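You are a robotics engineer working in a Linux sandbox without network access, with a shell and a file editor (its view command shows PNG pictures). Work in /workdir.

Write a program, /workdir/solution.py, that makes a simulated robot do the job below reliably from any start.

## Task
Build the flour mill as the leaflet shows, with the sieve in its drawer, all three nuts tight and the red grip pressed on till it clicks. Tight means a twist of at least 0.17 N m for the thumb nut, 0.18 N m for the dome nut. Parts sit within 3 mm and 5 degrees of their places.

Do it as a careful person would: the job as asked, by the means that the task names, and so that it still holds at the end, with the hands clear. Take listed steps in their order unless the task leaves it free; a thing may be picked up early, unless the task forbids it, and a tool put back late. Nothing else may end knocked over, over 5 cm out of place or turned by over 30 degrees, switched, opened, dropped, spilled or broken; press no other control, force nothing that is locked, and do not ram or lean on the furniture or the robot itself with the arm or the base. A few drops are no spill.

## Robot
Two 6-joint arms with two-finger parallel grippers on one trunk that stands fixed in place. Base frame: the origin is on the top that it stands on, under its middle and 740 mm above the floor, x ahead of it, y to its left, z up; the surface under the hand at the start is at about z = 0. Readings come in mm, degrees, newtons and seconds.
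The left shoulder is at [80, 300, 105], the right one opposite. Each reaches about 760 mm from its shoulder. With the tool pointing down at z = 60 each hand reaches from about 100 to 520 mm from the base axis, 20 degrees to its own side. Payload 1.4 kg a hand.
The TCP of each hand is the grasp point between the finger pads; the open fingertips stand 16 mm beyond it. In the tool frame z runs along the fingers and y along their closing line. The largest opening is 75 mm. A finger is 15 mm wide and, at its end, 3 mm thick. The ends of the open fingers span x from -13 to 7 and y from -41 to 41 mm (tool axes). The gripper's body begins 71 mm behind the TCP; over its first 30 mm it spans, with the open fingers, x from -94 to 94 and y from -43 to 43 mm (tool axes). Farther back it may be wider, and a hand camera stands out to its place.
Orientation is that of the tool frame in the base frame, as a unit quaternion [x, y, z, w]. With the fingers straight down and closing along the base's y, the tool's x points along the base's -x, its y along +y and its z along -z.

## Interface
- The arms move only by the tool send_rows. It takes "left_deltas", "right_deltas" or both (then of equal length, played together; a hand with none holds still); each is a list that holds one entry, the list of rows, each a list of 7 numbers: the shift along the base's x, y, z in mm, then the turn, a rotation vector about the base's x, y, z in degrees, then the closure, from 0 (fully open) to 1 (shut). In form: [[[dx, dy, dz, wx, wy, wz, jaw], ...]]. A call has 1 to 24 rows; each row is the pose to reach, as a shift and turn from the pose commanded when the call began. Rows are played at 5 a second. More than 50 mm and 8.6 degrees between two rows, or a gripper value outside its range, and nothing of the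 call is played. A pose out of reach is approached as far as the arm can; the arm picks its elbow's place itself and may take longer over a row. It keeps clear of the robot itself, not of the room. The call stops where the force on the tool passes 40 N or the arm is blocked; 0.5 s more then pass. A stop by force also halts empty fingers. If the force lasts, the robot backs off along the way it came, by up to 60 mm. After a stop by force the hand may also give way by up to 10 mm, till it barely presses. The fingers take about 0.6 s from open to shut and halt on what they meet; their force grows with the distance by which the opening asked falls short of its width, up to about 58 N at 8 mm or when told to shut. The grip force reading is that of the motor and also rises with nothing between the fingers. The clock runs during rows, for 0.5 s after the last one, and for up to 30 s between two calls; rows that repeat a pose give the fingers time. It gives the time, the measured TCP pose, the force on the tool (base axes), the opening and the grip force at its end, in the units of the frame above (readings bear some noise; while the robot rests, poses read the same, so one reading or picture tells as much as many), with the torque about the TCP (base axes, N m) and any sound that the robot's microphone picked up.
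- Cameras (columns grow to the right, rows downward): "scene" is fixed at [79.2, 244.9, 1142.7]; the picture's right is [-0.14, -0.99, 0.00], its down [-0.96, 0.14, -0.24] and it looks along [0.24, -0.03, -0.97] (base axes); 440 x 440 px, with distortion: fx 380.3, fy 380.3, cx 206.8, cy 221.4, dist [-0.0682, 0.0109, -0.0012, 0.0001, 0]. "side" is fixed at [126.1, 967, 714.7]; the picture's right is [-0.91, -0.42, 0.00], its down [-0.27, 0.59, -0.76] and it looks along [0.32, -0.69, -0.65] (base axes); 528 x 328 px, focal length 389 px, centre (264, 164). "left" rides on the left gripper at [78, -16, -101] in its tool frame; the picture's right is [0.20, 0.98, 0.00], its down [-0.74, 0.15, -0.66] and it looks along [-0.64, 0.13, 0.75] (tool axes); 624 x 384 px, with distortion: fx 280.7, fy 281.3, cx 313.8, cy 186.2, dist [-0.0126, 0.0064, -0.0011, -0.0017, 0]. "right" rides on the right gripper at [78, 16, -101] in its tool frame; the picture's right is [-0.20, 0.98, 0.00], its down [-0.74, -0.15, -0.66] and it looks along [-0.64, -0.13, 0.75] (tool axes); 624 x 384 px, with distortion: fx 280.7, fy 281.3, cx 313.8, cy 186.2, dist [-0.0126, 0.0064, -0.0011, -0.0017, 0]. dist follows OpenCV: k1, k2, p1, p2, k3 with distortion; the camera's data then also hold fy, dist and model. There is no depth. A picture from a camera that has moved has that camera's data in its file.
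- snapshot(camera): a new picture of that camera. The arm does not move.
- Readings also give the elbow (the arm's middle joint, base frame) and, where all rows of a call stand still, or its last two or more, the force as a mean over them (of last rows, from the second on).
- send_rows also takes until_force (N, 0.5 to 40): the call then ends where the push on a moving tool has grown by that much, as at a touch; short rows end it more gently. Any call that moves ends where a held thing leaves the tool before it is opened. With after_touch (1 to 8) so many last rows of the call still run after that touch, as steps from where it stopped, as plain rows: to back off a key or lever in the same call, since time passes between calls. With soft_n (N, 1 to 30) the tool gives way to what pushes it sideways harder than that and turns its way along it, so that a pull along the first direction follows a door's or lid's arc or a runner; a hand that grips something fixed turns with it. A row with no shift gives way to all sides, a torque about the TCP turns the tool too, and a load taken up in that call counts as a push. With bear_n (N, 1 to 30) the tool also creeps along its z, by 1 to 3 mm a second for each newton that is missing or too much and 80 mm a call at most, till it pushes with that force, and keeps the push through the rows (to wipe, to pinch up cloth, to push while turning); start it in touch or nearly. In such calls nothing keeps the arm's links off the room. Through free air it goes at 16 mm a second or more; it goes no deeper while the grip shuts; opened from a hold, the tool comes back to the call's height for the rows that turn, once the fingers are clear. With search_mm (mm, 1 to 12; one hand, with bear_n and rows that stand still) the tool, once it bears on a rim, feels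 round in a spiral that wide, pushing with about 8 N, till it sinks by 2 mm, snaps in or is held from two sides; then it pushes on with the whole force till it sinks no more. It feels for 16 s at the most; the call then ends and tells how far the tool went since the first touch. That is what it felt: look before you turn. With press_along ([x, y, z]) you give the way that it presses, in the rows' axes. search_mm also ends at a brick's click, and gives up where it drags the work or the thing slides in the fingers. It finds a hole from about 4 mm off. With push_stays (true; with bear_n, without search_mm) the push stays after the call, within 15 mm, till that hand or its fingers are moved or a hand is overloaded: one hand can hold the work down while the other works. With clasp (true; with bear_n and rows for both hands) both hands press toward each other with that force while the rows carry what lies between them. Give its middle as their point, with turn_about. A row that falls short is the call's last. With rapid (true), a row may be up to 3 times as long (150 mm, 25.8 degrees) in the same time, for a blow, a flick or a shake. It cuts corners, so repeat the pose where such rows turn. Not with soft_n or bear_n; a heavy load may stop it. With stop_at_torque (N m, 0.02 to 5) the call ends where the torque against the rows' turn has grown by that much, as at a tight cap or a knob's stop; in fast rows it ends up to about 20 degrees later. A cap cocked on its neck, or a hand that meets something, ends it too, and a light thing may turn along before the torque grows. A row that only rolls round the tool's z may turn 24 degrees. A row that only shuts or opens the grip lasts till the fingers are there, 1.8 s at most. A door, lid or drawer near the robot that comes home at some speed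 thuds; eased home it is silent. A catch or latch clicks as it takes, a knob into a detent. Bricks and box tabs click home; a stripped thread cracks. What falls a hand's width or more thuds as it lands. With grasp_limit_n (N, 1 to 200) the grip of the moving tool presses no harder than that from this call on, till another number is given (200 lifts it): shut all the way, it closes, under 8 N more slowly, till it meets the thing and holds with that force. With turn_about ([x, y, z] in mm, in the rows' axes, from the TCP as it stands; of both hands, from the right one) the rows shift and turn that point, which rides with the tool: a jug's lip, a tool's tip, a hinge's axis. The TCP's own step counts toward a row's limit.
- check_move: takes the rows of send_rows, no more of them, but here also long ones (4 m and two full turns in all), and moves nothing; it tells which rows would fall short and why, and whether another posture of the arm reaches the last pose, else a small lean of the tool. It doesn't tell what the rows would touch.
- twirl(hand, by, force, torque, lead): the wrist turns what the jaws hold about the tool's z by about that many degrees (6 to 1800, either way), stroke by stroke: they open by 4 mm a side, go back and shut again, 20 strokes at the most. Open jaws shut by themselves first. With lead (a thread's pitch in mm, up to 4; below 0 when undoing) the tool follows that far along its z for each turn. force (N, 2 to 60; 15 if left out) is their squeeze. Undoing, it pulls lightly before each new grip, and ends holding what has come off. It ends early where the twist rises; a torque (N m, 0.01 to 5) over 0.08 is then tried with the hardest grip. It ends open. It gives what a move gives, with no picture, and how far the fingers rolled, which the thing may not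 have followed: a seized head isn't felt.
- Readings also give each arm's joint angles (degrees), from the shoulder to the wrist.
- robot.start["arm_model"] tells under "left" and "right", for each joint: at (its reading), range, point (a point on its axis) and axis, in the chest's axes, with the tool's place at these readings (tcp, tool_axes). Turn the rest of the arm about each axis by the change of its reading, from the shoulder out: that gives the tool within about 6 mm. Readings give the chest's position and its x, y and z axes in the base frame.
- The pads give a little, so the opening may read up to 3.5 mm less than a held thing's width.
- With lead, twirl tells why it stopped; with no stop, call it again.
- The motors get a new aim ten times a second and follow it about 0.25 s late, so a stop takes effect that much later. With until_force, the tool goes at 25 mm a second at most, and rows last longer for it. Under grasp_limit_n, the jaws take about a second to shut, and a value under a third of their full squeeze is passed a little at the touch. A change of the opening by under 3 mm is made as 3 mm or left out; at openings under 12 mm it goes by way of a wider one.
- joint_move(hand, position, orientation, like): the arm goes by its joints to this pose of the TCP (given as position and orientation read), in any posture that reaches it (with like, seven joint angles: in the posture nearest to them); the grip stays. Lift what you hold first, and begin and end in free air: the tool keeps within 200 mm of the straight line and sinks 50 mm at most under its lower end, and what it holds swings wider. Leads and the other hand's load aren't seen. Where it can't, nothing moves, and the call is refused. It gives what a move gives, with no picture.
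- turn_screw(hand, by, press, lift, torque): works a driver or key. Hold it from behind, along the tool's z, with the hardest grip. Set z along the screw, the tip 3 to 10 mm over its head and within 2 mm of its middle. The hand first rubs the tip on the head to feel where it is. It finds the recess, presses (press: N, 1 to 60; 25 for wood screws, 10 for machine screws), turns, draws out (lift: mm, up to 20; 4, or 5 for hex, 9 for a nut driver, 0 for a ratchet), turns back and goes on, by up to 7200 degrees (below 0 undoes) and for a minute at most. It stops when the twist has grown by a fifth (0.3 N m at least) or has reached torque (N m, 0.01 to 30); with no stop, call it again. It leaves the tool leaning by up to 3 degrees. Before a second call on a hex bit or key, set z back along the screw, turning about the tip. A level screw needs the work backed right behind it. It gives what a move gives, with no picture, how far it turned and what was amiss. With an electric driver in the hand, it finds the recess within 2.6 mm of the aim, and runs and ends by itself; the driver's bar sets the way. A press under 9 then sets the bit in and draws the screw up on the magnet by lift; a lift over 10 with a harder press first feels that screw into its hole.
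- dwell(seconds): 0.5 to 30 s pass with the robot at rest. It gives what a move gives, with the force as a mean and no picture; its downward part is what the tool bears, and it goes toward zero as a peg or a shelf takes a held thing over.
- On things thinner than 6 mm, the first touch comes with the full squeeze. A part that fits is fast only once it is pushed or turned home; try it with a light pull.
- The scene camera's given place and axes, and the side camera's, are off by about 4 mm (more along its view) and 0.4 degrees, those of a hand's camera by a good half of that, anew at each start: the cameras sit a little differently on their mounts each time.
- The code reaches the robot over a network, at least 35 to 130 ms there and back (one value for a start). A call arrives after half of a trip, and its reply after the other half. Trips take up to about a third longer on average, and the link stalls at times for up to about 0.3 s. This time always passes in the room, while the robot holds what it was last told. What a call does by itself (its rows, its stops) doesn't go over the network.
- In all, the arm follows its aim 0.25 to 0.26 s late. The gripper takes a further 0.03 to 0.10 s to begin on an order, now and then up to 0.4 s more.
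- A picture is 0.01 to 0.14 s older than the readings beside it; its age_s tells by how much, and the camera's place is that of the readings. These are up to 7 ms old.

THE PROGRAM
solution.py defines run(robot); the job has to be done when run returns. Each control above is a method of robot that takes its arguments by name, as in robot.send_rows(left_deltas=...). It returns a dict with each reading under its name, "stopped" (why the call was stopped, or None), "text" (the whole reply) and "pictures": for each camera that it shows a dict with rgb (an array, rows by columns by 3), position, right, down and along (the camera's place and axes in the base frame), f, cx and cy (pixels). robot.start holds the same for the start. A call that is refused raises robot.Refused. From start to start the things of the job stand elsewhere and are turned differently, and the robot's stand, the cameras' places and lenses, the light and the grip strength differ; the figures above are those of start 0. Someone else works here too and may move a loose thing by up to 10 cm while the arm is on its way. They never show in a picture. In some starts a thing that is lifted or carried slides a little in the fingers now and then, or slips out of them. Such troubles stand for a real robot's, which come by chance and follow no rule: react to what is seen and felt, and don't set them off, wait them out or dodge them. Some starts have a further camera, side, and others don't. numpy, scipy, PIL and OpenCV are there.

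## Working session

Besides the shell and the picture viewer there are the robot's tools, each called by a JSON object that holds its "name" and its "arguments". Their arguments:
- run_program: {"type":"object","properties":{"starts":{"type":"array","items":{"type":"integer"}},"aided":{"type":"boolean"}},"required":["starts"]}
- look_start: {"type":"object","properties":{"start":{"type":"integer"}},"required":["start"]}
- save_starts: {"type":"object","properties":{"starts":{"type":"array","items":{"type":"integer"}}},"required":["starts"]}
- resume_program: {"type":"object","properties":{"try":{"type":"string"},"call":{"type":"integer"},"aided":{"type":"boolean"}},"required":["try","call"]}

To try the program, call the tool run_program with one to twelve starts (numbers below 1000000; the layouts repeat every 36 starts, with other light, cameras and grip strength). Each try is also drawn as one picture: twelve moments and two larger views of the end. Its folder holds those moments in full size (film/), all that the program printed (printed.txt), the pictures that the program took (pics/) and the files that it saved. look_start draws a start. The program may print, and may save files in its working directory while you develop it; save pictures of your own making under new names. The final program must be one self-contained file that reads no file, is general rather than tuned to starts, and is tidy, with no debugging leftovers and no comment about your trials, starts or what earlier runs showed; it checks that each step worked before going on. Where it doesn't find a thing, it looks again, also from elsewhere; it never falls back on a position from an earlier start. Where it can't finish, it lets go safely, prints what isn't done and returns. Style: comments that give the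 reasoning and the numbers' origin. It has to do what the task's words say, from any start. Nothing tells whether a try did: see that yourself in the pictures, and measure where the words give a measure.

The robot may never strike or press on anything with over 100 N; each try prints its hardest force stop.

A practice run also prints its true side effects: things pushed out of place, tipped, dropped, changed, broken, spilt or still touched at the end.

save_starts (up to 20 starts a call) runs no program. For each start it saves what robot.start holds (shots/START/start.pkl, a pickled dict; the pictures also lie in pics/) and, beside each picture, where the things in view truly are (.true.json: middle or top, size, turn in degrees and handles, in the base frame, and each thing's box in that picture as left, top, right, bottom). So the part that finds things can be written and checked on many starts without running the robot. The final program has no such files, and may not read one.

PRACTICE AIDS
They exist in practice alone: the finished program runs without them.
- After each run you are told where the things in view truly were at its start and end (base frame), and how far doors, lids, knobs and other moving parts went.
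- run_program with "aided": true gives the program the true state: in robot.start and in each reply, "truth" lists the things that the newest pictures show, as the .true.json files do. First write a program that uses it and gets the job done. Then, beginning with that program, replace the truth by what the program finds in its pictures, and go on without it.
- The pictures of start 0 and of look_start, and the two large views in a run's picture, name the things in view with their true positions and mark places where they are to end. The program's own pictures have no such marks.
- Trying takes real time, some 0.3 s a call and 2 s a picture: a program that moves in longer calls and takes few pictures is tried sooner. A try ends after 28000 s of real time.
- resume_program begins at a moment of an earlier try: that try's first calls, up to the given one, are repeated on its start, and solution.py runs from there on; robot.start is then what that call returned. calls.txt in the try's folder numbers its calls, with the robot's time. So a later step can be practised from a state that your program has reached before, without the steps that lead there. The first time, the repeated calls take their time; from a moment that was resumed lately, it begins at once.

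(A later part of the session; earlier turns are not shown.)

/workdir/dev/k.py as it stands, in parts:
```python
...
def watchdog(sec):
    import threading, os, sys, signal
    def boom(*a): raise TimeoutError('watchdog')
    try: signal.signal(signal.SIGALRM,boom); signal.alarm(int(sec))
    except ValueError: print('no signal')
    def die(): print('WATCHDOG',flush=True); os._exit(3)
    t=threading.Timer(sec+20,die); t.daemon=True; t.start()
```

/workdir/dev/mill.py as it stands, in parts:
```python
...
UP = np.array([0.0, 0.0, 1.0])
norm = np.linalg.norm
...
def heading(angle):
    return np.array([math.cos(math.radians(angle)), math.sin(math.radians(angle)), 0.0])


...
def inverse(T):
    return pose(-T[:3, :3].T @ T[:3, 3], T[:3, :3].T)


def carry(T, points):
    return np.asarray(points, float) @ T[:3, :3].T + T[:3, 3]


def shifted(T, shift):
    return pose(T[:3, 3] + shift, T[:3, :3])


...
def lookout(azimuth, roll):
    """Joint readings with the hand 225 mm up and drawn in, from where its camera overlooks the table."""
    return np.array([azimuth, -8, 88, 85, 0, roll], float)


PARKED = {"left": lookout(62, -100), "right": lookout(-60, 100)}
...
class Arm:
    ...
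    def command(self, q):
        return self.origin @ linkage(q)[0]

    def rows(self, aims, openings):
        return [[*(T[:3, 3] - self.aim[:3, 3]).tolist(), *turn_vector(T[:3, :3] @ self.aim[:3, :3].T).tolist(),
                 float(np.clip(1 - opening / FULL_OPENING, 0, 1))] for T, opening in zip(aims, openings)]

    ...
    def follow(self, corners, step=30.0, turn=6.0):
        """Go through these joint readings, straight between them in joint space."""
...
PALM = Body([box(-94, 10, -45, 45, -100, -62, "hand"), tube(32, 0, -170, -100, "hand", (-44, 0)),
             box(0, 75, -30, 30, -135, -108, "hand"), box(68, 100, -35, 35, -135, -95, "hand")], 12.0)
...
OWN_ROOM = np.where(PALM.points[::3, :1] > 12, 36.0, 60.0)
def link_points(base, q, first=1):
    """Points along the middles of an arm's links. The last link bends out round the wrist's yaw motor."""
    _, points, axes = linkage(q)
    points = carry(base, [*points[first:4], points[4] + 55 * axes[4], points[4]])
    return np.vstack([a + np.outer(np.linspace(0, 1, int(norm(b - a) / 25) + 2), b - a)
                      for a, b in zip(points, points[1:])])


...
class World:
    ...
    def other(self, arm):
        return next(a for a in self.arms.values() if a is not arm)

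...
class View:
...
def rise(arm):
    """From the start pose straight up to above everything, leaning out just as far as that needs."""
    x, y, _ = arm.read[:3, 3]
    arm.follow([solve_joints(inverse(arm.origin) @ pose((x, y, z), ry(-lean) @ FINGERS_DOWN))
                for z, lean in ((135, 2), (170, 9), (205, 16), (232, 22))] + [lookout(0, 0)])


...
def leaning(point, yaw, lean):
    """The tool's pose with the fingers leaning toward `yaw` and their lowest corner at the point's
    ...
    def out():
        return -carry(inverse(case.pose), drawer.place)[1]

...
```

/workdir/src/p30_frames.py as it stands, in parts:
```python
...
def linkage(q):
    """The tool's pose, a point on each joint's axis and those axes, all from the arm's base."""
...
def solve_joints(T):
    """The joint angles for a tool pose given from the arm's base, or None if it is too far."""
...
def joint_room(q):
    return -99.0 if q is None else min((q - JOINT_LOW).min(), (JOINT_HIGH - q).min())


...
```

```bash
cd /workdir; export PYTHONPATH=$PYTHONPATH:/workdir/tmp:/workdir/dev:/workdir/src OMP_NUM_THREADS=1; cat dev/ck.py; grep -h "would meet\|out of reach," runs/054_start{15,20}/log.txt | grep -v TROUBLE | sed 's/.*\(t=[0-9.]*\).*got\(.*\) F .*\(row [0-9, ]*(row.*\)/\1 \2 \3/' | cut -c1-220 | head -12; python3 dev/short.py runs/054_start15/log.txt | awk '/=== 12 /,/GAVE/' | grep -E "spot|way|TROUBLE|found" | cut -c1-150; echo; python3 dev/short.py runs/054_start79/log.txt | awk '/=== 20 /,/GAVE/' | cut -c1-170 | head -130
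```

```text
"""load a checkpoint's world"""
import sys,pickle; sys.path.insert(0,'/workdir/dev')
import mill; from mill import *
np.set_printoptions(precision=1,suppress=True,linewidth=170)
World.note=lambda s,*a:print('   ',*a)
def load(run,n):
    _,(w,i)=pickle.load(open(f'/workdir/runs/{run}/ck_{n:02d}.pkl','rb'))
    for t in w.things: t.solids=SHAPES[t.kind]
    return w
def why(space,q,opening,load=()):
    """which body is nearest"""
    out=[]; bodies=space.bodies; names=[]
    w=space.arm.world
    for b,T in bodies:
        names.append(next((t.kind for t in w.things if t.known and body_of(t.kind) is b),b.solids[0].colour))
    q=space.arm.joints.truly(q); T=space.base@linkage(q)[0]; links=link_points(space.base,q)
    for nm,body,at in [('palm',PALM,T),('fingers',fingers_body(round(opening)),T)]:
        out+=[(round(body.gap(at,b,B,30)-4*(body is PALM),1),nm,n) for (b,B),n in zip(bodies,names)]
        out.append((round(carry(at,body.points)[:,2].min(),1),nm,'table'))
    own=np.vstack([space.base[:3,3]-np.outer((0,35,70),UP),links[:9]]); hand=carry(T,PALM.points[::3])
    out+=[(round((cdist(hand,own)-OWN_ROOM).min(),1),'palm','own'),(round(cdist(hand,space.links).min()-LINK_RADIUS-10,1),'palm','otherarm'),(round(cdist(links,space.links).min()-2*LINK_RADIUS-10,1),'links','otherarm')]
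    out+=[(round(b.distance(carry(inverse(B),links),30+LINK_RADIUS)-LINK_RADIUS,1),'links',n) for (b,B),n in zip(bodies,names)]
    return [(float(a),b,c) for a,b,c in sorted(out)[:3]]
t=875.2  [-366.1 -358.4 -115. ] [ -4.4  25.8 -48.7] z 131.7 w 40.0 0.1 row 18 (row 18: the arm would meet the other arm; short by 12.0 mm and 2.0 degrees)'] 
t=887.6  [ -9.3  -8.9 -55.6] [ 3.6  0.9 -0.8] z 120.1 w 40.0 0.1 row 5 (row 5: the arm would meet the other arm; short by 12.0 mm and 1.0 degrees)'] 
t=901.9  [-28.8 -30.2 -54.1] [ 0.6  0.4 -0.5] z 108.4 w 40.0 0.1 row 6 (row 6: the arm would meet the other arm; short by 10.0 mm and 0.0 degrees)'] 
t=916.0  [-33.  -32.6 -34.1] [-1.1  0.3 -0.4] z 107.4 w 40.0 0.1 row 6 (row 6: the arm would meet the other arm; short by 8.0 mm and 0.0 degrees)'] 
t=929.7  [-11.5 -16.8 -44.4] [ 0.7  0.5 -0.2] z 104.2 w 40.0 0.0 row 5 (row 5: the arm would meet the other arm; short by 9.0 mm and 0.0 degrees)'] 
t=944.9  [-33.  -32.1 -41.9] [-1.1  0.3 -0.3] z 107.9 w 40.0 0.1 row 6 (row 6: the arm would meet the other arm; short by 6.0 mm and 0.0 degrees)'] 
t=961.1  [-32.1 -30.7 -36.5] [-0.7  0.3 -0.1] z 112.0 w 40.0 0.1 row 6 (row 6: the arm would meet the other arm; short by 9.0 mm and 0.0 degrees)'] 
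GAVE UP the left arm was stopped on its way: left hand out of reach, approached as far as the arm can in insist fit_part bring fetch relay pick take_hold reach_for travel go
t=1.7  [ 0.4  1.1 70. ] [ -0.2 -10.6  -0. ] z 176.7 w 74.9 0.1 row 5 (row 5: joint 4 at its end (1 is at the shoulder); short by 7.0 mm and 1.0 degrees)'] 
t=299.8  [-106.4  -91.5 -117.4] [ -6.2 -11.7 -39.9] z 116.6 w 74.9 0.1 row 13 (row 13: the arm would meet the robot's body; short by 6.0 mm and 0.0 degrees)"] 
t=714.2  [ -0.1   0.7 -15.2] [ 0.2 -0.2  0. ] z 70.9 w 40.0 0.0 row 3 (row 3: the arm would meet the robot's body; short by 12.0 mm and 0.0 degrees)"] 
t=1328.9  [-0.9 -5.4 12. ] [-0.3  0.3  0.1] z 238.1 w 18.7 0.0 row 2 (row 2: the arm would meet the other arm; short by 9.0 mm and 0.0 degrees)'] 
 * way thumb nut inf left None [(0.8)]
 * TROUBLE the thumb nut seems to lie where neither hand gets at it
 * found thumb nut [135 -282.1 -0] moved 0 lean 0
 * way thumb nut inf left None [(0.5)]
 * TROUBLE the thumb nut seems to lie where neither hand gets at it
 * found thumb nut [135.2 -282.5 -0] moved 0 lean 0
 * way thumb nut inf left None [(0.3)]
 * spot thumb nut left [370 200] -15 10.3 lean 0
 * TROUBLE the left arm was stopped on its way: left hand out of reach, approached as far as the arm can
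 * way thumb nut inf left None [(0.1)]
 * spot thumb nut left [370 200] -15 18.5 lean 0
 * TROUBLE the left arm was stopped on its way: left hand out of reach, approached as far as the arm can
 * way thumb nut inf left None [(0.1)]
 * spot thumb nut left [370 200] -15 28.5 lean 0
 * TROUBLE the left arm was stopped on its way: left hand out of reach, approached as far as the arm can
 * way thumb nut inf left None [(0.1)]
 * spot thumb nut left [370 200] -15 38.5 lean 0
 * TROUBLE the left arm was stopped on its way: left hand out of reach, approached as far as the arm can
 * way thumb nut inf left None [(0.1)]
 * spot thumb nut left [370 200] -15 48.5 lean 0
 * TROUBLE the left arm was stopped on its way: left hand out of reach, approached as far as the arm can
 * way thumb nut inf left None [(0.1)]
 * spot thumb nut left [370 200] -15 58.5 lean 0
 * TROUBLE the left arm was stopped on its way: left hand out of reach, approached as far as the arm can
 * way thumb nut inf left None [(0.1)]
 * spot thumb nut left [370 200] -15 68.5 lean 0
GAVE UP the left arm was stopped on its way: left hand out of reach, approached as far as the arm can in insist fit_part bring fetch relay pick take_h

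=== 20 the grip
 * way grip 2.3 right 35 [(0.0)]
885 l24 d -174,511,105 r71/71 got -172,511,108 z336 w36.7 F0,-3,-1  
886 l11 d -57,9.6,-95 r28/28 got -57,9.5,-95 z241 w36.7 F0,0,0  
887 r1 d 0,0,0 got -0.3,-0.4,-0.2 z244 w47.9 F1,0,0  
888 r19 d 322,262,-129 r66/66 got 322,262,-127 z116 w47.9 F0,0,0  
889 L grip n110 e.77 f.72 s1 d1.4
890 r5 d 0.2,-0.3,-37 got 0.7,0.3,-36 z80 w47.9 F-1,0,0 until_force:14 
891 L grip n139 e.84 f.63 s1 d0.9
892 r3 d -0.4,-0.3,-19 got 0.1,-0.3,-19 z61 w47.9 F-1,0,1 until_force:14 
893 L grip n146 e.84 f.64 s0 d0.7
894 r2 d 0.8,0.1,-11 got 0.1,0.4,-13 z48 w47.9 F-3,0,1  
895 r2 d 0.3,0.2,1.1 got -0.1,-0.2,0.1 z48 w47.9 F0,0,0  
896 r2 d 0.4,0.5,1 got 0.1,0.2,0.6 z49 w47.9 F-1,0,0  
897 r1 d 0,0,0 got 0.3,-0.1,0.1 z49 w29.6c F0,0,0  
898 L grip n128 e.88 f.57 s2 d1.0
899 r4 d -1.6,-0.3,36 got -2.9,0.7,31 z80 w29.6c F0,-1,0  
900 L grip n128 e.87 f.53 s0 d0.2
901 r24 d -182,358,189 r71/71 got -180,358,192 z272 w29.6c F1,2,1  
902 r3 d -1.6,-2.1,-2.1 got -2,-2.4,-2.9 z269 w29.6c F0,0,0  
903 L case n50 e.50 f.36 s8 d3.0 | crank BAD n211 e.66 f.63 s39 d2.8 | bridge n157 e.44 f.55 s3 d0.8 | grip n128 e.89 f.66 s2 d0.4
904 L case n47 e.69 f.43 s5 d2.1 | crank n205 e.66 f.63 s6 d1.7 | bridge n155 e.71 f.67 s5 d0.8 | grip n128 e.89 f.67 s0 d0.3
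905 r2 d -0.6,-1,-12 r2/2 got 0,-0.5,-14 z256 w29.6c F0,2,2  
906 r2 d -0.1,-0.2,-3.3 got -0.8,-0.3,-3.3 z252 w29.6c F0,1,1  
907 L case n92 e.60 f.43 s4 d1.0 | crank n180 e.71 f.65 s5 d0.5 | bridge n164 e.65 f.76 s3 d0.5 | grip n128 e.89 f.66 s0 d0.2
908 r2 d 0.6,0.1,-2.1 got 0.1,-0.3,-0.8 z252 w29.6c F0,1,0  
909 r2 d 1,-0.1,-1.7 got 0.1,0,-0.1 z252 w29.6c F1,2,1  
910 r2 d 0.8,-0.2,-1.5 got 0.3,0.4,0 z252 w29.6c F0,1,1  
911 r2 d 0.4,-0.5,-1 got -0.1,-0.4,-0.1 z252 w29.6c F0,1,2  
912 r2 d 0.3,0.3,-1.3 got 0.1,-0.1,-0.3 z251 w29.6c F-1,-2,0  
 * aligned [-0.5 0.1 3.4 0.3 -0 0.1]
913 r10 d 0,0,-14 r0/2 got -1.4,2.4,-0.4 z251 w29.6c F-1,0,5  
 * sank to [2.2 2.5 2.2 0.6 -2.2 0.7]
914 r5 d 0,0,10 got 0.8,0.4,0.3 z251 w29.6c F-1,0,3  
915 r24 d -5.2,-7.4,-17 r4/1 got -0.4,-3.2,-1.1 z250 w29.6c F-1,-1,2  
916 r7 d 5.2,7.4,6.5 r4/1 got 0.7,0.4,1.1 z251 w29.6c F0,0,5  
 * felt [0.6 -0 2.3 0.4 -2.1 1]
917 r6 d -3.8,1.3,25 r1/2 got -0.8,-1.1,8.1 z259 w29.6c F2,2,2  
918 L case n71 e.57 f.42 s12 d2.4 | crank WIDE n206 e.68 f.59 s0 d0.4 | bridge n159 e.61 f.74 s9 d0.6 | grip n128 e.89 f.67 s0 d0.2
919 r2 d -1.1,5.5,-9.2 got -0.8,5.8,-7.4 z252 w29.6c F1,0,0  
920 r2 d 0.4,-0.9,-2.4 got 0.1,-0.4,-0.1 z252 w29.6c F0,1,3  
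921 r2 d 0.2,-0.8,-2.2 got 0.2,0,0 z252 w29.6c F0,2,3  
 * aligned [2.1 0.3 4.5 0.6 -1.2 0.1]
922 r11 d 0,0,-14 r0/2 got -1.6,2.1,-0.3 z251 w29.6c F-1,-1,5  
 * sank to [4.5 2.9 3.7 0.9 -3.3 0.7]
923 r6 d 0,0,10 r0/2 got 0.7,1.6,0.2 z252 w29.6c F-1,0,2  
924 r24 d 1.7,-7.4,-17 r4/1 got 1.9,-3.8,-1.7 z250 w29.6c F-4,-4,1  
925 r7 d -6.9,-0.1,0.1 got -2.8,1.4,0.3 z250 w29.6c F-2,-2,3  
926 r7 d 5.2,7.5,6.6 r4/2 got 0.3,1.5,1.3 z252 w29.6c F-1,0,5  
 * felt [5.2 3.2 3.5 1 -3.4 0.8]
927 r6 d -1.8,-1.2,26 r1/3 got -0.5,-4.2,6.5 z258 w29.6c F0,-2,-2  
928 L case n72 e.60 f.42 s7 d1.8 | crank n200 e.66 f.63 s20 d0.6 | bridge n161 e.45 f.74 s1 d0.4 | grip n127 e.89 f.67 s1 d0.1
929 r2 d 0,1.8,-7.5 got 0.6,1.8,-6.5 z252 w29.6c F0,0,2  
 * aligned [-0.7 0 4 0 0.2 0.7]
930 r11 d 0,0,-14 r0/2 got -0.5,1.8,-0.2 z251 w29.6c F0,0,4  
 * sank to [2.4 1.7 3.4 0.3 -2 0.8]
931 r6 d 0,0,10 got 0.3,-0.1,0.3 z252 w29.6c F0,1,2  
932 r24 d 1.8,-7.2,-17 r4/1 got 1.4,-2.4,-1.6 z250 w29.6c F-3,-2,3  
933 r14 d -6.9,-0.1,0.1 got -1.8,0.5,0.4 z250 w29.6c F-4,-3,-1  
934 r7 d 5.1,7.3,6.5 r4/2 got -0.4,2.8,0.8 z251 w29.6c F-1,0,4  
 * felt [3.2 2.6 3.2 0.5 -2.4 0.8]
935 r7 d -1.3,1.9,29 r3/0 got -0.8,-0.9,13 z264 w29.6c F0,0,-1  
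936 r2 d 0.7,-2.6,2.4 r2/2 got 0,-3.1,4.9 z269 w29.6c F0,0,-1  
 * TROUBLE the grip does not go on
 in fit_grip bring lower | truth:
937 r5 d 0,0,0 got 0,0,0 z269 w29.6c F0,-1,0  
938 L case n45 e.75 f.42 s4 d1.9 | crank WIDE n203 e.74 f.60 s1 d1.2 | bridge n170 e.75 f.59 s13 d1.2 | grip n125 e.89 f.65 s0 d0.1
939 r3 d -0.9,8.8,-12 r5/5 got 0.6,7.7,-12 z257 w29.6c F0,0,0  
940 r2 d -1.2,1.5,-4.9 got -0.8,2.7,-4.6 z252 w29.6c F0,2,1  
941 L case n66 e.68 f.45 s4 d1.5 | crank n183 e.72 f.57 s0 d0.4 | bridge n176 e.67 f.73 s5 d0.5 | grip n127 e.89 f.63 s0 d0.2
942 r2 d -1.2,0.3,-1.7 got -0.3,0.6,0 z252 w29.6c F1,1,2  
943 r2 d -0.3,-1.2,-2.5 got -0.3,-0.2,0 z252 w29.6c F1,1,2  
944 r2 d -0.2,-1.2,-2.4 got 0.4,-0.7,0.1 z253 w29.6c F1,3,4  
 * aligned [1.2 -0.1 4.8 0.2 -1.2 0.2]
945 r11 d 0,0,-14 r0/3 got -1.8,4.1,-0.3 z252 w29.6c F-1,0,5  
 * sank to [5.1 4.2 3.8 1.1 -3.9 0.6]
946 r5 d 0,0,10 r0/2 got 1.2,-0.6,0.1 z252 w29.6c F0,0,2  
947 r24 d -5.3,-7.6,-18 r4/1 got -1.8,-2.6,-1.3 z251 w29.6c F-1,-1,4  
948 r7 d 5.3,7.6,7.3 r4/2 got 0.9,1.6,1 z252 w29.6c F0,0,5  
 * felt [3.8 2.5 3.6 0.9 -3.7 0.4]
949 r6 d 1.1,1.2,27 r1/4 got -0.3,-3.1,6.7 z259 w29.6c F0,-2,-2  
950 L case n63 e.63 f.46 s6 d1.7 | crank WIDE n196 e.73 f.61 s1 d0.9 | bridge n175 e.60 f.61 s12 d0.7 | grip n127 e.88 f.63 s0 d0.2
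951 r2 d 1.6,7.6,-8.3 r3/3 got 2.7,5.6,-6.6 z252 w29.6c F0,-1,-1  
952 r2 d -1.1,1.8,-2.2 got -0.8,1.9,0.1 z252 w29.6c F1,1,2  
953 r2 d -0.6,0.1,-2.3 got -0.3,1.6,0 z252 w29.6c F0,0,3  
 * aligned [2.6 0.9 4.6 0.2 -0.7 0.3]
954 r10 d 0,0,-14 r0/3 got -0.2,6.4,-0.2 z252 w29.6c F0,0,4  
 * sank to [9.2 5.8 3.7 1.2 -3.5 0.3]
955 r6 d 0,0,10 got 0.6,-1.2,0.2 z252 w29.6c F0,2,4  
956 r24 d 1.8,-7.1,-18 r4/1 got 0.2,-2.6,-1.6 z251 w29.6c F-2,0,3  
957 r7 d -6.9,0,0.2 got -2.3,-0.4,0.3 z251 w29.6c F-2,-2,2  
958 r7 d 5.2,7.2,6.9 r4/1 got 1.4,2.2,0.9 z252 w29.6c F0,0,4  
 * felt [7.4 4 3.5 0.9 -3.3 -0]
959 r6 d -0.6,-3,26 r0/3 got -2,-6.7,7.1 z259 w29.6c F-2,-4,-5  
960 L case n66 e.59 f.42 s4 d1.2 | crank WIDE n190 e.73 f.60 s2 d1.2 | bridge n180 e.43 f.68 s7 d0.8 | grip n127 e.87 f.65 s0 d0.0
961 r3 d -0.4,8.5,-8.6 r6/6 got -0.2,8.7,-6.4 z253 w29.6c F2,4,4  
962 r2 d -0.1,-0.5,-2.7 got 0.1,1.2,-0.1 z252 w29.6c F0,1,3  
963 r2 d -0.3,-1.3,-2.6 got -0.5,0.2,-0.1 z252 w29.6c F2,2,4  
 * aligned [0.3 1.5 4.9 0.3 -0.4 0.1]
964 r11 d 0,0,-14 r0/3 got 0.7,3.3,-0.5 z252 w29.6c F0,0,5  
 * sank to [4.8 4.3 3.8 1.5 -2.9 0.2]
965 r6 d 0,0,10 r0/2 got 0.6,-1.1,0.3 z252 w29.6c F1,0,2  
966 r24 d 1.8,-6.9,-18 r4/1 got 0.4,-2.7,-1.6 z251 w29.6c F-3,-2,3  
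967 r14 d -6.9,0,0.2 got -1.9,-0.2,0.1 z251 w29.6c F-3,-2,3  
968 r7 d 5.2,6.9,6.8 r4/2 got 0.8,2.9,1 z252 w29.6c F-1,-1,4  
 * felt [3.9 3.1 3.6 1.2 -2.8 0.1]
969 r9 d -0.2,4.7,36 r4/0 got -0.4,-1.4,13 z265 w29.6c F-1,-1,-2  
970 r2 d -0.4,-3.1,1.8 r3/2 got -0.3,-2.3,4.2 z269 w29.6c F-1,0,-1  
 * TROUBLE the grip does not go on
 in fit_grip bring lower | truth:
 * spot grip right [230 20] 60 0.1 lean 0
971 r19 d -77,-52,-183 r21/21 got -77,-52,-182 z87 w29.6c F0,0,1  
972 L case n599 e.56 f.69 s18 d1.9 | grip n128 e.85 f.69 s0 d0.4
973 r5 d 0.8,-1.4,-25 got 0.6,-1,-25 z62 w29.6c F0,0,1  
974 r5 d 0.2,0.6,-11 got 1,1,-9.3 z52 w29.6c F-1,0,0  
975 r3 d 0,0,-5 got -0.3,1.9,-0.4 z52 w29.6c F-1,-3,2  
976 r4 d 0.1,1.9,12 got -0.9,-1.5,0.7 z53 w29.6c F0,-2,0  
977 r1 d 0,0,0 got 0.1,0.4,1.6 z54 w43.5 F0,1,-1  
978 r5 d -0.2,-1,47 got 0.2,-1.3,47 z101 w43.5 F1,0,0  
979 L case n667 e.56 f.71 s15 d1.3 | grip n137 e.80 f.81 s1 d1.9
 * way grip 0.1 left 35 [(0.1)]
980 r24 d -29,-607,146 r56/56 got -29,-605,150 z250 w43.5 F-2,2,-3  
981 r6 d -24,14,-6.9 r7/6 got -24,11,-7.2 z243 w43.5 F1,0,0  
982 l1 d 0,0,0 got 0.2,0,-0.6 z239 w47.9 F0,1,1  
983 l24 d 81,-576,-90 r47/47 got 82,-574,-92 z147 w47.9 F3,-4,3  
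984 l6 d -12,23,-51 r2/2 got -14,23,-49 z98 w47.9 F1,-2,1  
985 L case BAD n485 e.45 f.52 s59 d11.2 | drawer n52 e.58 f.51 s15 d6.0 | grip WIDE n122 e.86 f.68 s2 d6.3
986 l5 d 3.8,-10,-35 got 4.3,-10,-32 z67 w47.9 F0,0,1 until_force:14 
987 L case BAD n423 e.47 f.62 s37 d4.0 | grip n137 e.84 f.56 s3 d2.0
988 l3 d -1,-0.2,-20 got -1.1,0.6,-21 z46 w47.9 F-1,0,1 until_force:14 
```

```bash
cd /workdir; python3 dev/short.py runs/054_start79/log.txt | awk '/=== 20 /,/GAVE/' | cut -c1-170 | sed -n '131,190p'; echo; python3 dev/short.py runs/054_start81/log.txt | awk '/=== 19 /,/BUILT/' | cut -c1-170 | grep -v "^ in" | tail -75; for r in runs/049_* runs/050_* runs/051_* runs/054_*; do echo "$r $(awk '/=== 20 /,/BUILT/' $r/log.txt | grep -E '\* (way|TROUBLE|crank at|felt|sank)' | cut -c5-60 | sed 's/  */ /g' | tr '\n' '|' | cut -c1-220)"; done
```

```text
989 L case n352 e.44 f.74 s28 d3.7 | grip n145 e.85 f.48 s4 d1.6
990 l2 d -3.3,-1.2,-4.6 got -4.6,-2.3,-4.5 z41 w47.9 F0,0,0  
991 l2 d 1.5,1.1,-0.5 got 1.8,0.5,-1.2 z40 w47.9 F0,1,1  
992 l2 d -0.3,0.6,0.7 got -0.1,0.3,-0.2 z40 w47.9 F1,0,0  
993 l2 d -0.1,0.2,0.6 got 0.1,0,0.1 z40 w47.9 F-1,0,0  
994 l2 d -0.2,0.2,0.6 got -0.2,0.2,0.9 z41 w47.9 F1,-1,0  
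995 l1 d 0,0,0 got 0.5,0.2,0 z41 w29.6c F0,-1,0  
996 L grip n121 e.91 f.39 s4 d1.4
997 l4 d 1.9,1.3,31 got -0.4,2.8,27 z68 w29.6c F1,0,0  
998 L grip n121 e.84 f.39 s1 d1.5
999 l17 d 74,58,180 r9/9 got 76,58,185 z252 w29.6c F0,-2,2  
1000 L case n63 e.67 f.71 s12 d4.7 | bridge n143 e.74 f.55 s10 d1.4 | crank WIDE n202 e.68 f.70 s5 d2.6 | grip n121 e.84 f.54 s1 d1.3
1001 l3 d 1,1.6,-5.1 r5/4 got 0.4,0.8,-5.6 z247 w29.6c F0,-1,0  
1002 l2 d 0.7,1.1,-5.1 got 1.5,1.2,-6.3 z240 w29.6c F0,0,1  
1003 L case n127 e.66 f.70 s8 d2.1 | crank n183 e.63 f.61 s4 d0.9 | bridge n146 e.80 f.50 s6 d0.8 | grip n121 e.85 f.52 s0 d1.2
1004 l2 d -0.5,-0.9,-0.5 got -0.8,-0.4,-0.3 z240 w29.6c F1,-2,0  
 * aligned [-0.5 -0.2 2.9 0.1 0.6 -0.4]
1005 l11 d 0,0,-14 got -0.4,-0.6,-13 z227 w29.6c F0,-1,1  
 * sank to [-0.2 -1.4 -10.1 -0.1 0.4 -0.3]
1006 l3 d 0,0,-4.9 got -0.3,-0.6,-1.2 z226 w29.6c F-1,0,3  
1007 L case n194 e.71 f.61 s3 d1.0 | crank WIDE n162 e.71 f.61 s4 d1.9 | bridge n163 e.74 f.48 s11 d1.1 | grip n121 e.85 f.50 s0 d1.4
 * end [-0.2 -0.3 -1.2 -2.5 -3.7 -0.3]
1008 l10 d -24,21,-37 r15/4 got -2.1,-1,-3 z223 w29.6c F-1,1,11  
1009 l6 d -13,13,-16 r6/1 got -1.3,1.2,-2.6 z220 w29.6c F0,0,15  ['heard: snap']
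 * heard snap
1010 l11 d 38,-35,56 r19/1 got 2.8,-3.5,4.2 z224 w29.6c F1,0,0  
1011 l2 d -1,-0.4,-0.5 r2/1 got 0.8,-0.8,0.5 z225 w29.6c F0,0,1  
1012 l1 d 0,0,0 got 0,0,0 z225 w37.4 F1,-1,1  
1013 l2 d 0.8,-0.6,10 got 0.6,1.2,11 z235 w37.4 F-2,1,-1  
1014 L case n178 e.73 f.66 s6 d1.4 | crank WIDE n144 e.70 f.61 s0 d1.3 | bridge n150 e.78 f.51 s5 d0.8 | grip n144 e.77 f.65 s15 d2.9
1015 l3 d 0.6,1.7,25 got 0.5,2.1,26 z261 w37.4 F0,1,-1  
 * seated True [-0.1 0.3 0 -1.5 -0.6 0]
--- done the grip t=1735 cpu 16 | case at [392.0, 59.0, 85.0] y-166.0 t0
== checkpoint 21 call 1015 real 1525s 369 MB
=== 21 pointing the crank again
1016 l1 d 0,0,0 got 0,0,0.1 z261 w37.4 F-1,0,-1  
1017 l18 d 84,-20,-28 r78/79 got 85,-19,-28 z233 w37.4 F-1,2,-1  
1018 L crank n207 e.63 f.78 s22 d4.7 | bridge n122 e.61 f.45 s12 d2.3 | dome nut WIDE n113 e.50 s11 d2.5
1019 l4 d -3.9,3.9,-22 got -3.8,4,-23 z210 w37.4 F1,-1,2  
1020 L case n25 e.68 s3 d0.8 | crank n267 e.73 f.62 s12 d3.9 | bridge n203 e.61 f.64 s9 d1.1 | hopper n129 e.69 f.45 s16 d1.6
 * crank at -18.2 True
1021 L crank n259 e.74 f.67 s2 d2.0 | bridge n200 e.68 f.69 s2 d0.6 | dome nut n107 e.70 s4 d0.9
1022 l2 d -3.3,-2.5,0.4 got -2.8,-1.4,0.7 z211 w37.4 F-1,1,-1  
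1023 l1 d 0,0,0 got 0.4,0,0.5 z211 w24.8c F-1,2,-1  
 * TROUBLE out of reach
 in point_crank twist aim_for reachable | truth:
1024 l2 d 2.6,3.2,1.4 got 0.3,0.6,0 z211 w24.8c F0,1,1  
1025 l1 d 0,0,0 got 0,0.3,-0.1 z211 w37.1 F0,0,-1  
1026 l3 d 0.3,1.3,27 got 0,1,27 z238 w37.1 F-2,5,-3  
1027 l1 d 0,0,0 got 0.2,-0.1,0.1 z238 w37.1 F-1,1,-1  
1028 l5 d 0.1,-2.7,-2.7 got 0,-1.3,-1.7 z236 w37.1 F0,0,0  
1029 L crank n183 e.70 f.68 s3 d1.6 | bridge n124 e.61 f.56 s3 d0.9 | dome nut n112 e.59 s8 d0.7
1030 l5 d -0.5,0.7,-26 got -0.4,-0.6,-28 z208 w37.1 F3,1,1  
1031 L case n25 e.72 s1 d0.1 | crank n264 e.74 f.57 s12 d3.6 | bridge n217 e.65 f.65 s6 d1.1 | hopper n137 e.80 f.44 s12 d1.3
 * crank at -17.7 True
1032 L crank n248 e.71 f.67 s3 d0.8 | bridge n214 e.69 f.66 s2 d1.1 | dome nut n106 e.67 s3 d0.3
1033 l2 d -1,-0.9,2 got -0.8,-0.3,1.2 z210 w37.1 F-1,2,-3  
1034 l1 d 0,0,0 got 0.4,-0.3,0.3 z210 w24.8c F2,-2,1  
 * TROUBLE out of reach
 in point_crank twist aim_for reachable | truth:

840 L grip n146 e.82 f.67 s3 d0.8
841 r2 d -1.1,3.6,-8.3 got -0.9,2,-8.7 z35 w47.6 F0,0,1  
842 r2 d -0.8,2,0.5 got -0.2,2.4,0 z35 w47.6 F0,-1,0  
843 r1 d 0,0,0 got -0.5,0.2,-0.7 z34 w29.6c F0,-1,0  
844 L grip n123 e.83 f.57 s1 d0.5
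845 r4 d 1.6,-4.2,34 r2/1 got 0.1,-3.7,30 z64 w29.6c F1,1,0  
846 L grip n127 e.84 f.60 s0 d0.4
847 r24 d -76,330,186 r50/50 got -76,330,190 z254 w29.6c F-2,-3,-4  
848 L case n56 e.74 f.49 s1 d0.9 | bridge n149 e.72 f.68 s3 d0.7 | crank n201 e.69 f.61 s2 d0.4 | grip n124 e.85 f.68 s0 d0.1
849 r2 d -0.1,4.1,-10 r2/1 got 0.4,2.9,-12 z242 w29.6c F0,1,0  
850 r2 d -1.1,0.8,-3.6 got 0,1.5,-6 z236 w29.6c F2,2,2  
851 L case n97 e.63 f.47 s1 d0.5 | crank n183 e.70 f.64 s1 d0.2 | bridge n161 e.68 f.70 s3 d0.7 | grip n124 e.83 f.66 s0 d0.2
 * aligned [0.2 0.3 2.9 0.1 0.8 0.2]
852 r10 d 0,0,-14 r0/2 got 0.2,2.8,-1.5 z234 w29.6c F0,1,4  
 * sank to [4.2 1.3 1.5 0.4 -1.6 0.4]
853 r6 d 0,0,10 r0/2 got -1.6,-2.2,2.5 z237 w29.6c F0,0,1  
854 r24 d -4.1,-5.9,-13 r3/3 got 0,-6.4,-13 z224 w29.6c F-1,-2,-3  
855 r5 d 4.1,5.9,2.3 r3/2 got 0.5,4.1,-1.1 z223 w29.6c F0,2,1  
 * felt [-1.4 -0.6 -10.4 0 0.8 0.4]
856 r3 d 0,0,-4.7 got -0.3,1.7,-0.4 z222 w29.6c F0,2,3  
857 L case n170 e.66 f.42 s1 d0.7 | crank WIDE n157 e.71 f.63 s4 d1.7 | bridge n175 e.68 f.71 s3 d0.6 | grip n124 e.79 f.67 s1 d0.7
 * end [-2 -0 0.3 2.3 -2 1.1]
858 r10 d -18,-24,-43 r15/4 got -2.2,-0.6,-3.6 z219 w29.6c F-1,-3,9  
859 r6 d -11,-14,-19 r7/0 got -0.7,-0.7,-2.1 z217 w29.6c F0,-1,15  ['heard: snap']
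 * heard snap
860 r11 d 30,38,64 r19/1 got 2.2,2.7,4.1 z221 w29.6c F0,1,0  
861 r2 d -0.8,-2.2,0.7 got 0,0.5,0.2 z221 w29.6c F1,1,1  
862 r1 d 0,0,0 got 0.4,-1.6,-0.6 z220 w37.7 F1,3,2  
863 r2 d 0.5,-1.2,9.6 got 0.8,-3.8,12 z233 w37.7 F-1,-1,-1  
864 L case n131 e.67 f.48 s1 d0.9 | crank WIDE n146 e.58 f.37 s1 d1.0 | bridge n159 e.67 f.67 s2 d0.5 | grip n146 e.67 f.75 s15 d4.0
865 r3 d -0.1,-3.5,27 got 0.6,-4.2,27 z259 w37.7 F-1,-2,-2  
 * seated True [-0.1 -0.2 0.1 1.5 -0.2 -0]
--- done the grip t=1432 cpu 3 | case at [382.0, 41.0, 85.0] y-174.0 t0
== checkpoint 21 call 865 real 1339s 362 MB
=== 21 pointing the crank again
 * TROUBLE no room to turn the dome nut
866 r2 d 1.4,-4.3,1.9 got 1.2,-3.3,0.1 z260 w37.7 F1,0,1  
867 r1 d 0,0,0 got 0.2,-1.2,1.3 z261 w49.6 F-1,-1,-2  
868 r5 d 1.6,-5.1,46 got 0.8,-3.6,46 z307 w49.6 F0,0,1  
 * TROUBLE no room to turn the dome nut
869 r2 d 0.6,-3,1.7 got 1.9,-2.2,0 z307 w49.6 F1,2,1  
870 r1 d 0,0,0 got -0.4,-0.8,2.4 z310 w61.5 F-1,-2,-2  
 * TROUBLE no room to turn the dome nut
871 r2 d 1.5,-3,2.4 got 1.4,-3,0.2 z310 w61.5 F1,2,2  
872 r1 d 0,0,0 got -0.5,-0.8,2.1 z312 w73.4 F-1,-2,-2  
 * TROUBLE no room to turn the dome nut
873 r2 d 0.9,-3.8,2.3 got 1.4,-2.4,0 z312 w73.4 F1,2,1  
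874 r1 d 0,0,0 got 0,0,0 z312 w73.4 F1,1,2  
 * TROUBLE no room to turn the dome nut
875 r2 d 1.4,-2.4,-0 got 1.2,-3.4,0.4 z312 w73.4 F1,0,0  
876 r1 d 0,0,0 got 0,0,0 z312 w73.4 F0,0,0  
 * TROUBLE no room to turn the dome nut
877 r2 d 1.2,-3.4,0.4 got 1.4,-2.8,1 z313 w73.4 F0,1,2  
878 r1 d 0,0,0 got 0,0,0 z313 w73.4 F1,1,1  
879 l1 d 0,0,0 got 0,0,0 z238 w37.1 F0,0,0  
 * TROUBLE no room for the hand
880 r2 d 1.4,-2.8,0.9 got 1.4,-2.9,-0.1 z313 w73.4 F1,2,2  
881 r1 d 0,0,0 got 0.1,-0.1,-0.1 z313 w73.4 F1,1,1  
882 l1 d 0,0,0 got 0,0,0 z238 w37.1 F0,0,0  
883 l24 d 224,-519,-10 r53/53 got 223,-517,-10 z228 w37.1 F-1,1,0  
884 L crank n163 e.71 f.66 s3 d0.9 | bridge n113 e.80 f.52 s1 d0.5 | dome nut n116 e.63 s7 d0.9
885 l5 d -0.4,-0.6,-25 got 0,-2.3,-27 z201 w37.1 F0,1,1  
886 L case n34 e.45 s2 d1.0 | bridge n205 e.70 f.39 s1 d0.3 | crank n249 e.71 f.56 s8 d2.2 | grip n153 e.66 f.71 s5 d2.1
 * crank at 2.5 True
887 L crank n244 e.74 f.62 s0 d0.4 | bridge n206 e.68 f.38 s1 d0.7 | dome nut n113 e.61 s1 d0.2
888 l1 d 0,0,0 got -0.4,-0.1,-0.1 z201 w25.2c F1,0,1  
889 l2 d -0.3,0.9,0.9 r2/1 got 0.7,0.9,-0.3 z201 w25.2c F-4,1,-1  
890 l1 d 0,0,0 got -0.2,-0.1,0.3 z201 w37.1 F1,-1,0  
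891 l2 d -0.1,-0.2,-0.1 r2/2 got -0.6,0.3,0.3 z201 w37.1 F0,0,1 rapid:True 
892 L case n34 e.59 s1 d0.5 | crank n248 e.69 f.58 s6 d1.8 | bridge n205 e.71 f.45 s2 d0.8 | grip n158 e.63 f.71 s2 d1.6
 * crank at 0.9 True
893 l3 d 0,1.6,29 got -0.6,2.1,30 z232 w37.1 F-1,1,-2  
--- done pointing the crank again t=1467 cpu 6 | case at [382.0, 41.0, 85.0] y-174.0 t0
== checkpoint 22 call 893 real 1358s 362 MB
BUILT
runs/049_start19 way grip 0.6 left 30 [np.float64(0.5)]|sank to [ 2.3 -1.3 -0.5 0.4 -2.1 -0.5]|felt [ -0.2 -0.4 -11.1 0.5 0.5 -0.4]|crank at 3.2 True|crank at 1.0 True|
runs/049_start20 
runs/049_start21 way grip 1.3 left 45 [np.float64(0.1)]|sank to [ 3.1 -2.1 -1.7 -0.3 -2. 0.1]|felt [ 0.8 -0.9 -10.8 -0.1 -0.2 0.2]|TROUBLE the grip does not go on|sank to [ 5.8 -4.7 5.6 -1.1 -2.8 -0.8]|felt [ 6.2 -4.5 5.4 -1. -3. -0.9]|s
runs/049_start22 way grip 0.7 left 40 [np.float64(0.1)]|sank to [ 5.8 -1.3 -0.4 0.1 -2.3 -0.2]|felt [ -0.2 -0.3 -12.3 0.4 0.4 -0.1]|crank at 4.8 True|crank at 0.8 True|
runs/049_start23 way grip 0.2 left 35 [np.float64(0.1)]|sank to [ 4.4 -1.5 1.6 -0.5 -2.4 -0.1]|felt [ -1.3 -0.3 -10.4 -0.4 0.3 -0.1]|crank at 5.6 True|crank at 1.1 True|
runs/049_start24 way grip 0.5 left 35 [np.float64(0.5)]|sank to [ 3.2 -4.1 -2. -1.4 -1.2 -0.6]|felt [ 3.8 -4.9 -0.8 -1.8 -1.7 -0.5]|sank to [ 3. -3. -1.6 -1.9 -1.5 0.2]|felt [ 2.5 -4.3 -1. -2.1 -1.6 0.1]|sank to [-2.6 -0.7 -9.4 0.1 0.1 0
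runs/050_start25 
runs/050_start26 
runs/050_start27 way grip 2.1 right 35 [np.float64(0.1)]|sank to [ -0.9 0.6 -10.9 0.1 0.2 0.1]|
runs/050_start28 way grip 2.4 right 35 [np.float64(0.6)]|sank to [ -0.7 -0.6 -11.1 0. 0.2 -0.1]|
runs/050_start29 way grip 0.8 left 35 [np.float64(0.1)]|sank to [-0.2 -0.4 -9.3 -0. 0.4 -0.2]|crank at 3.1 True|crank at 1.3 True|
runs/050_start30 way grip 1.3 left 40 [np.float64(0.1)]|sank to [ 2.6 0.1 0.5 0.1 -1.8 0.4]|felt [ -3.1 -1.7 -10.3 -0. 0.3 -0.3]|
runs/050_start31 way grip 0.1 left 35 [np.float64(0.0)]|sank to [ 0.6 0.7 -1.8 -0.2 -0.5 0.2]|felt [ -1.6 -1.1 -11.4 -0.2 1. 0.1]|
runs/051_start15 
runs/051_start20 way grip 0.1 left 35 [np.float64(0.0)]|sank to [ -0.1 -1.1 -10.9 0. 0.1 -0. ]|crank at 2.2 True|
runs/051_start25 way grip 0.1 left 35 [np.float64(0.1)]|sank to [ -0.8 -0.3 -11.2 0. 0.4 -0.3]|
runs/051_start26 way grip 0.1 left 35 [np.float64(0.0)]|sank to [-0.1 -0.2 -9.4 -0.3 0.5 0.3]|
runs/051_start3 
runs/051_start32 way grip 0.1 left 35 [np.float64(0.0)]|sank to [ 2.8 -4.2 -0.2 -1.4 -1.8 0.1]|felt [ -2.3 0.5 -10.2 -0.4 0.6 0.2]|
runs/051_start33 way grip 2.1 right 35 [np.float64(0.1)]|sank to [ 0.2 1.5 -5.7 0.1 -0.8 0.2]|felt [ -1.4 -0.2 -11. -0.1 0.4 -0.2]|
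runs/051_start34 way grip 0.1 left 35 [np.float64(0.1)]|sank to [-0.7 -0.3 -7.1 -0.8 -0.1 -0.3]|crank at 2.2 True|
runs/051_start35 way grip 0.1 left 35 [np.float64(0.0)]|sank to [ -0.1 -1.3 -10.1 -0.2 -0.1 -0.2]|crank at 5.5 True|crank at 0.7 True|
runs/054_start15 
runs/054_start20 way grip 0.1 left 35 [np.float64(0.0)]|sank to [ -0.4 -0.3 -11.2 -0.3 0.4 -0.1]|
runs/054_start3 way grip 2.2 right 35 [np.float64(0.1)]|sank to [ 0.2 -0.1 -9.3 -0.3 -0.6 0.3]|
runs/054_start35 way grip 0.2 left 35 [np.float64(0.1)]|sank to [-0.6 -0.2 -8.7 0.1 0.6 0.1]|
runs/054_start72 way grip 0.2 left 35 [np.float64(0.1)]|sank to [ 5.2 -2.5 1.2 -0.6 -3. -0.3]|felt [ -1. 0.6 -11. -0.2 -0.2 0. ]|
runs/054_start76 
runs/054_start79 way grip 2.3 right 35 [np.float64(0.0)]|sank to [ 2.2 2.5 2.2 0.6 -2.2 0.7]|felt [ 0.6 -0. 2.3 0.4 -2.1 1. ]|sank to [ 4.5 2.9 3.7 0.9 -3.3 0.7]|felt [ 5.2 3.2 3.5 1. -3.4 0.8]|sank to [ 2.4 1.7 3.4 0.3 -2. 0.8]|felt [ 3
runs/054_start81 way grip 2.1 right 35 [np.float64(0.1)]|sank to [ 4.2 1.3 1.5 0.4 -1.6 0.4]|felt [ -1.4 -0.6 -10.4 0. 0.8 0.4]|TROUBLE no room to turn the dome nut|TROUBLE no room to turn the dome nut|TROUBLE no room to turn the dome nu
runs/054_start90 way grip 0.1 left 35 [np.float64(0.1)]|sank to [ -0. -0.2 -10. -0.2 -0.1 -0. ]|crank at 8.1 True|crank at 0.7 True|
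```

```bash
cd /workdir; cat > dev/x_self4.py <<'E'
from h import *
import re
def run(robot):
    watchdog(420)
    w=World(robot); rng=np.random.default_rng(1); out=[]
    for a in w.arms.values(): rise(a)
    for a in w.arms.values(): a.follow([PARKED[a.side]])
    t0=time.time()
    def model(arm,o,q):
        hand=carry(arm.origin@linkage(q)[0],PALM.points[::3])
        own=np.vstack([a.origin[:3,3]-np.outer((0,35,70),UP) for a in (arm,o)]+[link_points(arm.origin,q)[:9],link_points(o.origin,o.joints.read)[:9]])
        return min((cdist(hand,own)-OWN_ROOM).min(),norm(hand[:,:2],axis=1).min()-45)
    for side,N in (('left',900),('right',450)):
        arm=w.arms[side]; o=w.other(arm); s=1 if side=='left' else -1
        arm.follow([lookout(-20*s,0)]); n=0
        for k in range(200000):
            if n>=N or time.time()-t0>330: break
            zone=(0,0,0,1,2)[n%5]
            c=[arm.origin[:3,3]*(1,1,0),np.zeros(3),o.origin[:3,3]*(1,1,0)][zone]
            az=rng.uniform(-110,110) if zone<2 else s*rng.uniform(-20,100)
            z=2 if rng.random()<.45 else rng.uniform(2,130)
            p=c+heading(az)*rng.uniform(55,190)+UP*z
            yaw,lean=rng.uniform(0,360),rng.uniform(-42,48)
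            T=leaning(p,yaw,lean); q=solve_joints(inverse(arm.origin)@T)
            if joint_room(q)<2 or not -40<model(arm,o,q)<-12: continue
            d=heading(az)*rng.uniform(30,75)+UP*rng.uniform(0,45)
            qs=[solve_joints(inverse(arm.origin)@shifted(T,d*f)) for f in np.linspace(1,0,17)]
            if min(map(joint_room,qs))<2 or model(arm,o,qs[0])<18: continue
            way=list(np.linspace(arm.joints.read,qs[0],9)[1:])+qs[1:]
            try: rep=robot.check_move(**{side+'_deltas':[arm.rows([arm.command(q) for q in way],[40]*24)]})
            except robot.Refused: continue
            n+=1; out.append(dict(side=side,zone=zone,way=np.array(way),oq=o.joints.read.copy(),text=rep['text']))
        arm.follow([PARKED[side]]); print(len(out),time.time()-t0)
        pickle.dump(out,open('self.pkl','wb'))
E
cat > solution.py <<'E'
import sys; sys.path.insert(0,'/workdir/dev')
import x_self4
def run(robot): x_self4.run(robot)
E
grep -n "def linkage" -B12 -A22 src/p30_frames.py
```

```text
95-
96-
97-# The arm's geometry, reduced from robot.start["arm_model"]: a yaw joint, three pitch joints, a wrist
98-# yaw and a roll. Joint angles here are zero with the upper arm upright.
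99-ARM_BASE = {"left": np.array([60.0, 300.0, 105.0]), "right": np.array([60.0, -300.0, 105.0])}
100-SHOULDER, UPPER_ARM = np.array([20.0, 0.0, 0.0]), 264.0
101-FOREARM, WRIST, TCP = np.array([245.0, 0.0, 60.0]), 74.0, np.array([44.0, 0.0, 166.3])
102-JOINT_LOW = np.array([-148.0, -88, 2, -88, -88, -118])
103-JOINT_HIGH = np.array([148.0, 118, 175, 88, 88, 118])
104-FINGERS_DOWN = np.diag([-1.0, 1.0, -1.0])
105-
106-
107:def linkage(q):
108-    """The tool's pose, a point on each joint's axis and those axes, all from the arm's base."""
109-    turret = rz(q[0])
110-    shoulder = turret @ SHOULDER
111-    elbow = shoulder + turret @ ry(q[1])[:, 2] * UPPER_ARM
112-    pitch = elbow + turret @ ry(q[1] + q[2] - 90) @ FOREARM
113-    link = turret @ ry(q[1] + q[2] + q[3] - 180)
114-    wrist = pitch - link[:, 2] * WRIST
115-    rolled = link @ rx(q[4])
116-    axes = rolled @ rz(q[5]) @ FINGERS_DOWN
117-    points = np.array([np.zeros(3), shoulder, elbow, pitch, wrist, wrist])
118-    across = turret[:, 1]
119-    return pose(wrist + axes @ TCP, axes), points, np.array([UP, across, across, across, link[:, 0], rolled[:, 2]])
120-
121-
122-def solve_joints(T):
123-    """The joint angles for a tool pose given from the arm's base, or None if it is too far."""
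124-    wrist = T[:3, 3] - T[:3, :3] @ TCP
125-    turret = rz(bearing(wrist))
126-    M = turret.T @ T[:3, :3] @ FINGERS_DOWN
127-    slope = math.degrees(math.atan2(M[0, 2], M[2, 2]))
128-    x, _, z = turret.T @ wrist + ry(slope)[:, 2] * WRIST - SHOULDER
129-    fore = math.hypot(FOREARM[0], FOREARM[2])
```

{"name": "run_program", "arguments": {"starts": [15], "aided": true}}

```text
start 15: the program ran to its end; ended at 129 s after 1358 calls; force stops 0; side effects: none; picture: runs/055_start15/film.png
truly, at the start (base frame, mm): mill case middle [338.0, 54.0, 85.0], turned 64.0 degrees; flour drawer middle [260.0, 240.0, 24.0], turned -88.0 degrees; flour sieve middle [460.0, 215.0, 10.0], turned -90.0 degrees; mill shaft middle [475.0, -136.0, 72.0], turned -100.0 degrees; grinding cone middle [164.0, -26.0, 13.0], turned 163.0 degrees; grinding ring middle [243.0, -136.0, 14.0], turned 80.0 degrees; mill hopper middle [477.0, -278.0, 23.0], turned -16.0 degrees; pillar middle [364.0, -117.0, 41.0], turned -100.0 degrees; pillar middle [420.0, -126.0, 41.0], turned -100.0 degrees; bridge bar middle [313.0, 349.0, 5.0], turned -14.0 degrees; bearing bush middle [180.0, 79.0, 9.0], turned -1.0 degrees; copper spacer middle [158.0, 132.0, 5.0], turned 164.0 degrees; crank middle [473.0, 295.0, 12.0], turned -7.0 degrees; thumb nut middle [165.0, -185.0, 6.0], turned -167.0 degrees; thumb nut middle [141.0, -281.0, 6.0], turned 106.0 degrees; dome nut middle [572.0, -290.0, 12.0], turned 84.0 degrees
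truly, at the end (base frame, mm): mill case middle [338.0, 54.0, 85.0], turned 64.0 degrees; flour drawer middle [260.0, 240.0, 24.0], turned -88.0 degrees; flour sieve middle [460.0, 215.0, 10.0], turned -90.0 degrees; mill shaft middle [475.0, -136.0, 72.0], turned -100.0 degrees; grinding cone middle [164.0, -26.0, 13.0], turned 163.0 degrees; grinding ring middle [243.0, -136.0, 14.0], turned 80.0 degrees; mill hopper middle [477.0, -278.0, 23.0], turned -16.0 degrees; pillar middle [364.0, -117.0, 41.0], turned -100.0 degrees; pillar middle [420.0, -126.0, 41.0], turned -100.0 degrees; bridge bar middle [313.0, 349.0, 5.0], turned -14.0 degrees; bearing bush middle [180.0, 79.0, 9.0], turned -1.0 degrees; copper spacer middle [158.0, 132.0, 5.0], turned 164.0 degrees; crank middle [473.0, 295.0, 12.0], turned -7.0 degrees; thumb nut middle [165.0, -185.0, 6.0], turned -167.0 degrees; thumb nut middle [141.0, -281.0, 6.0], turned 106.0 degrees; dome nut middle [572.0, -290.0, 12.0], turned 84.0 degrees
900 133.61312747001648
1350 205.87927532196045
```

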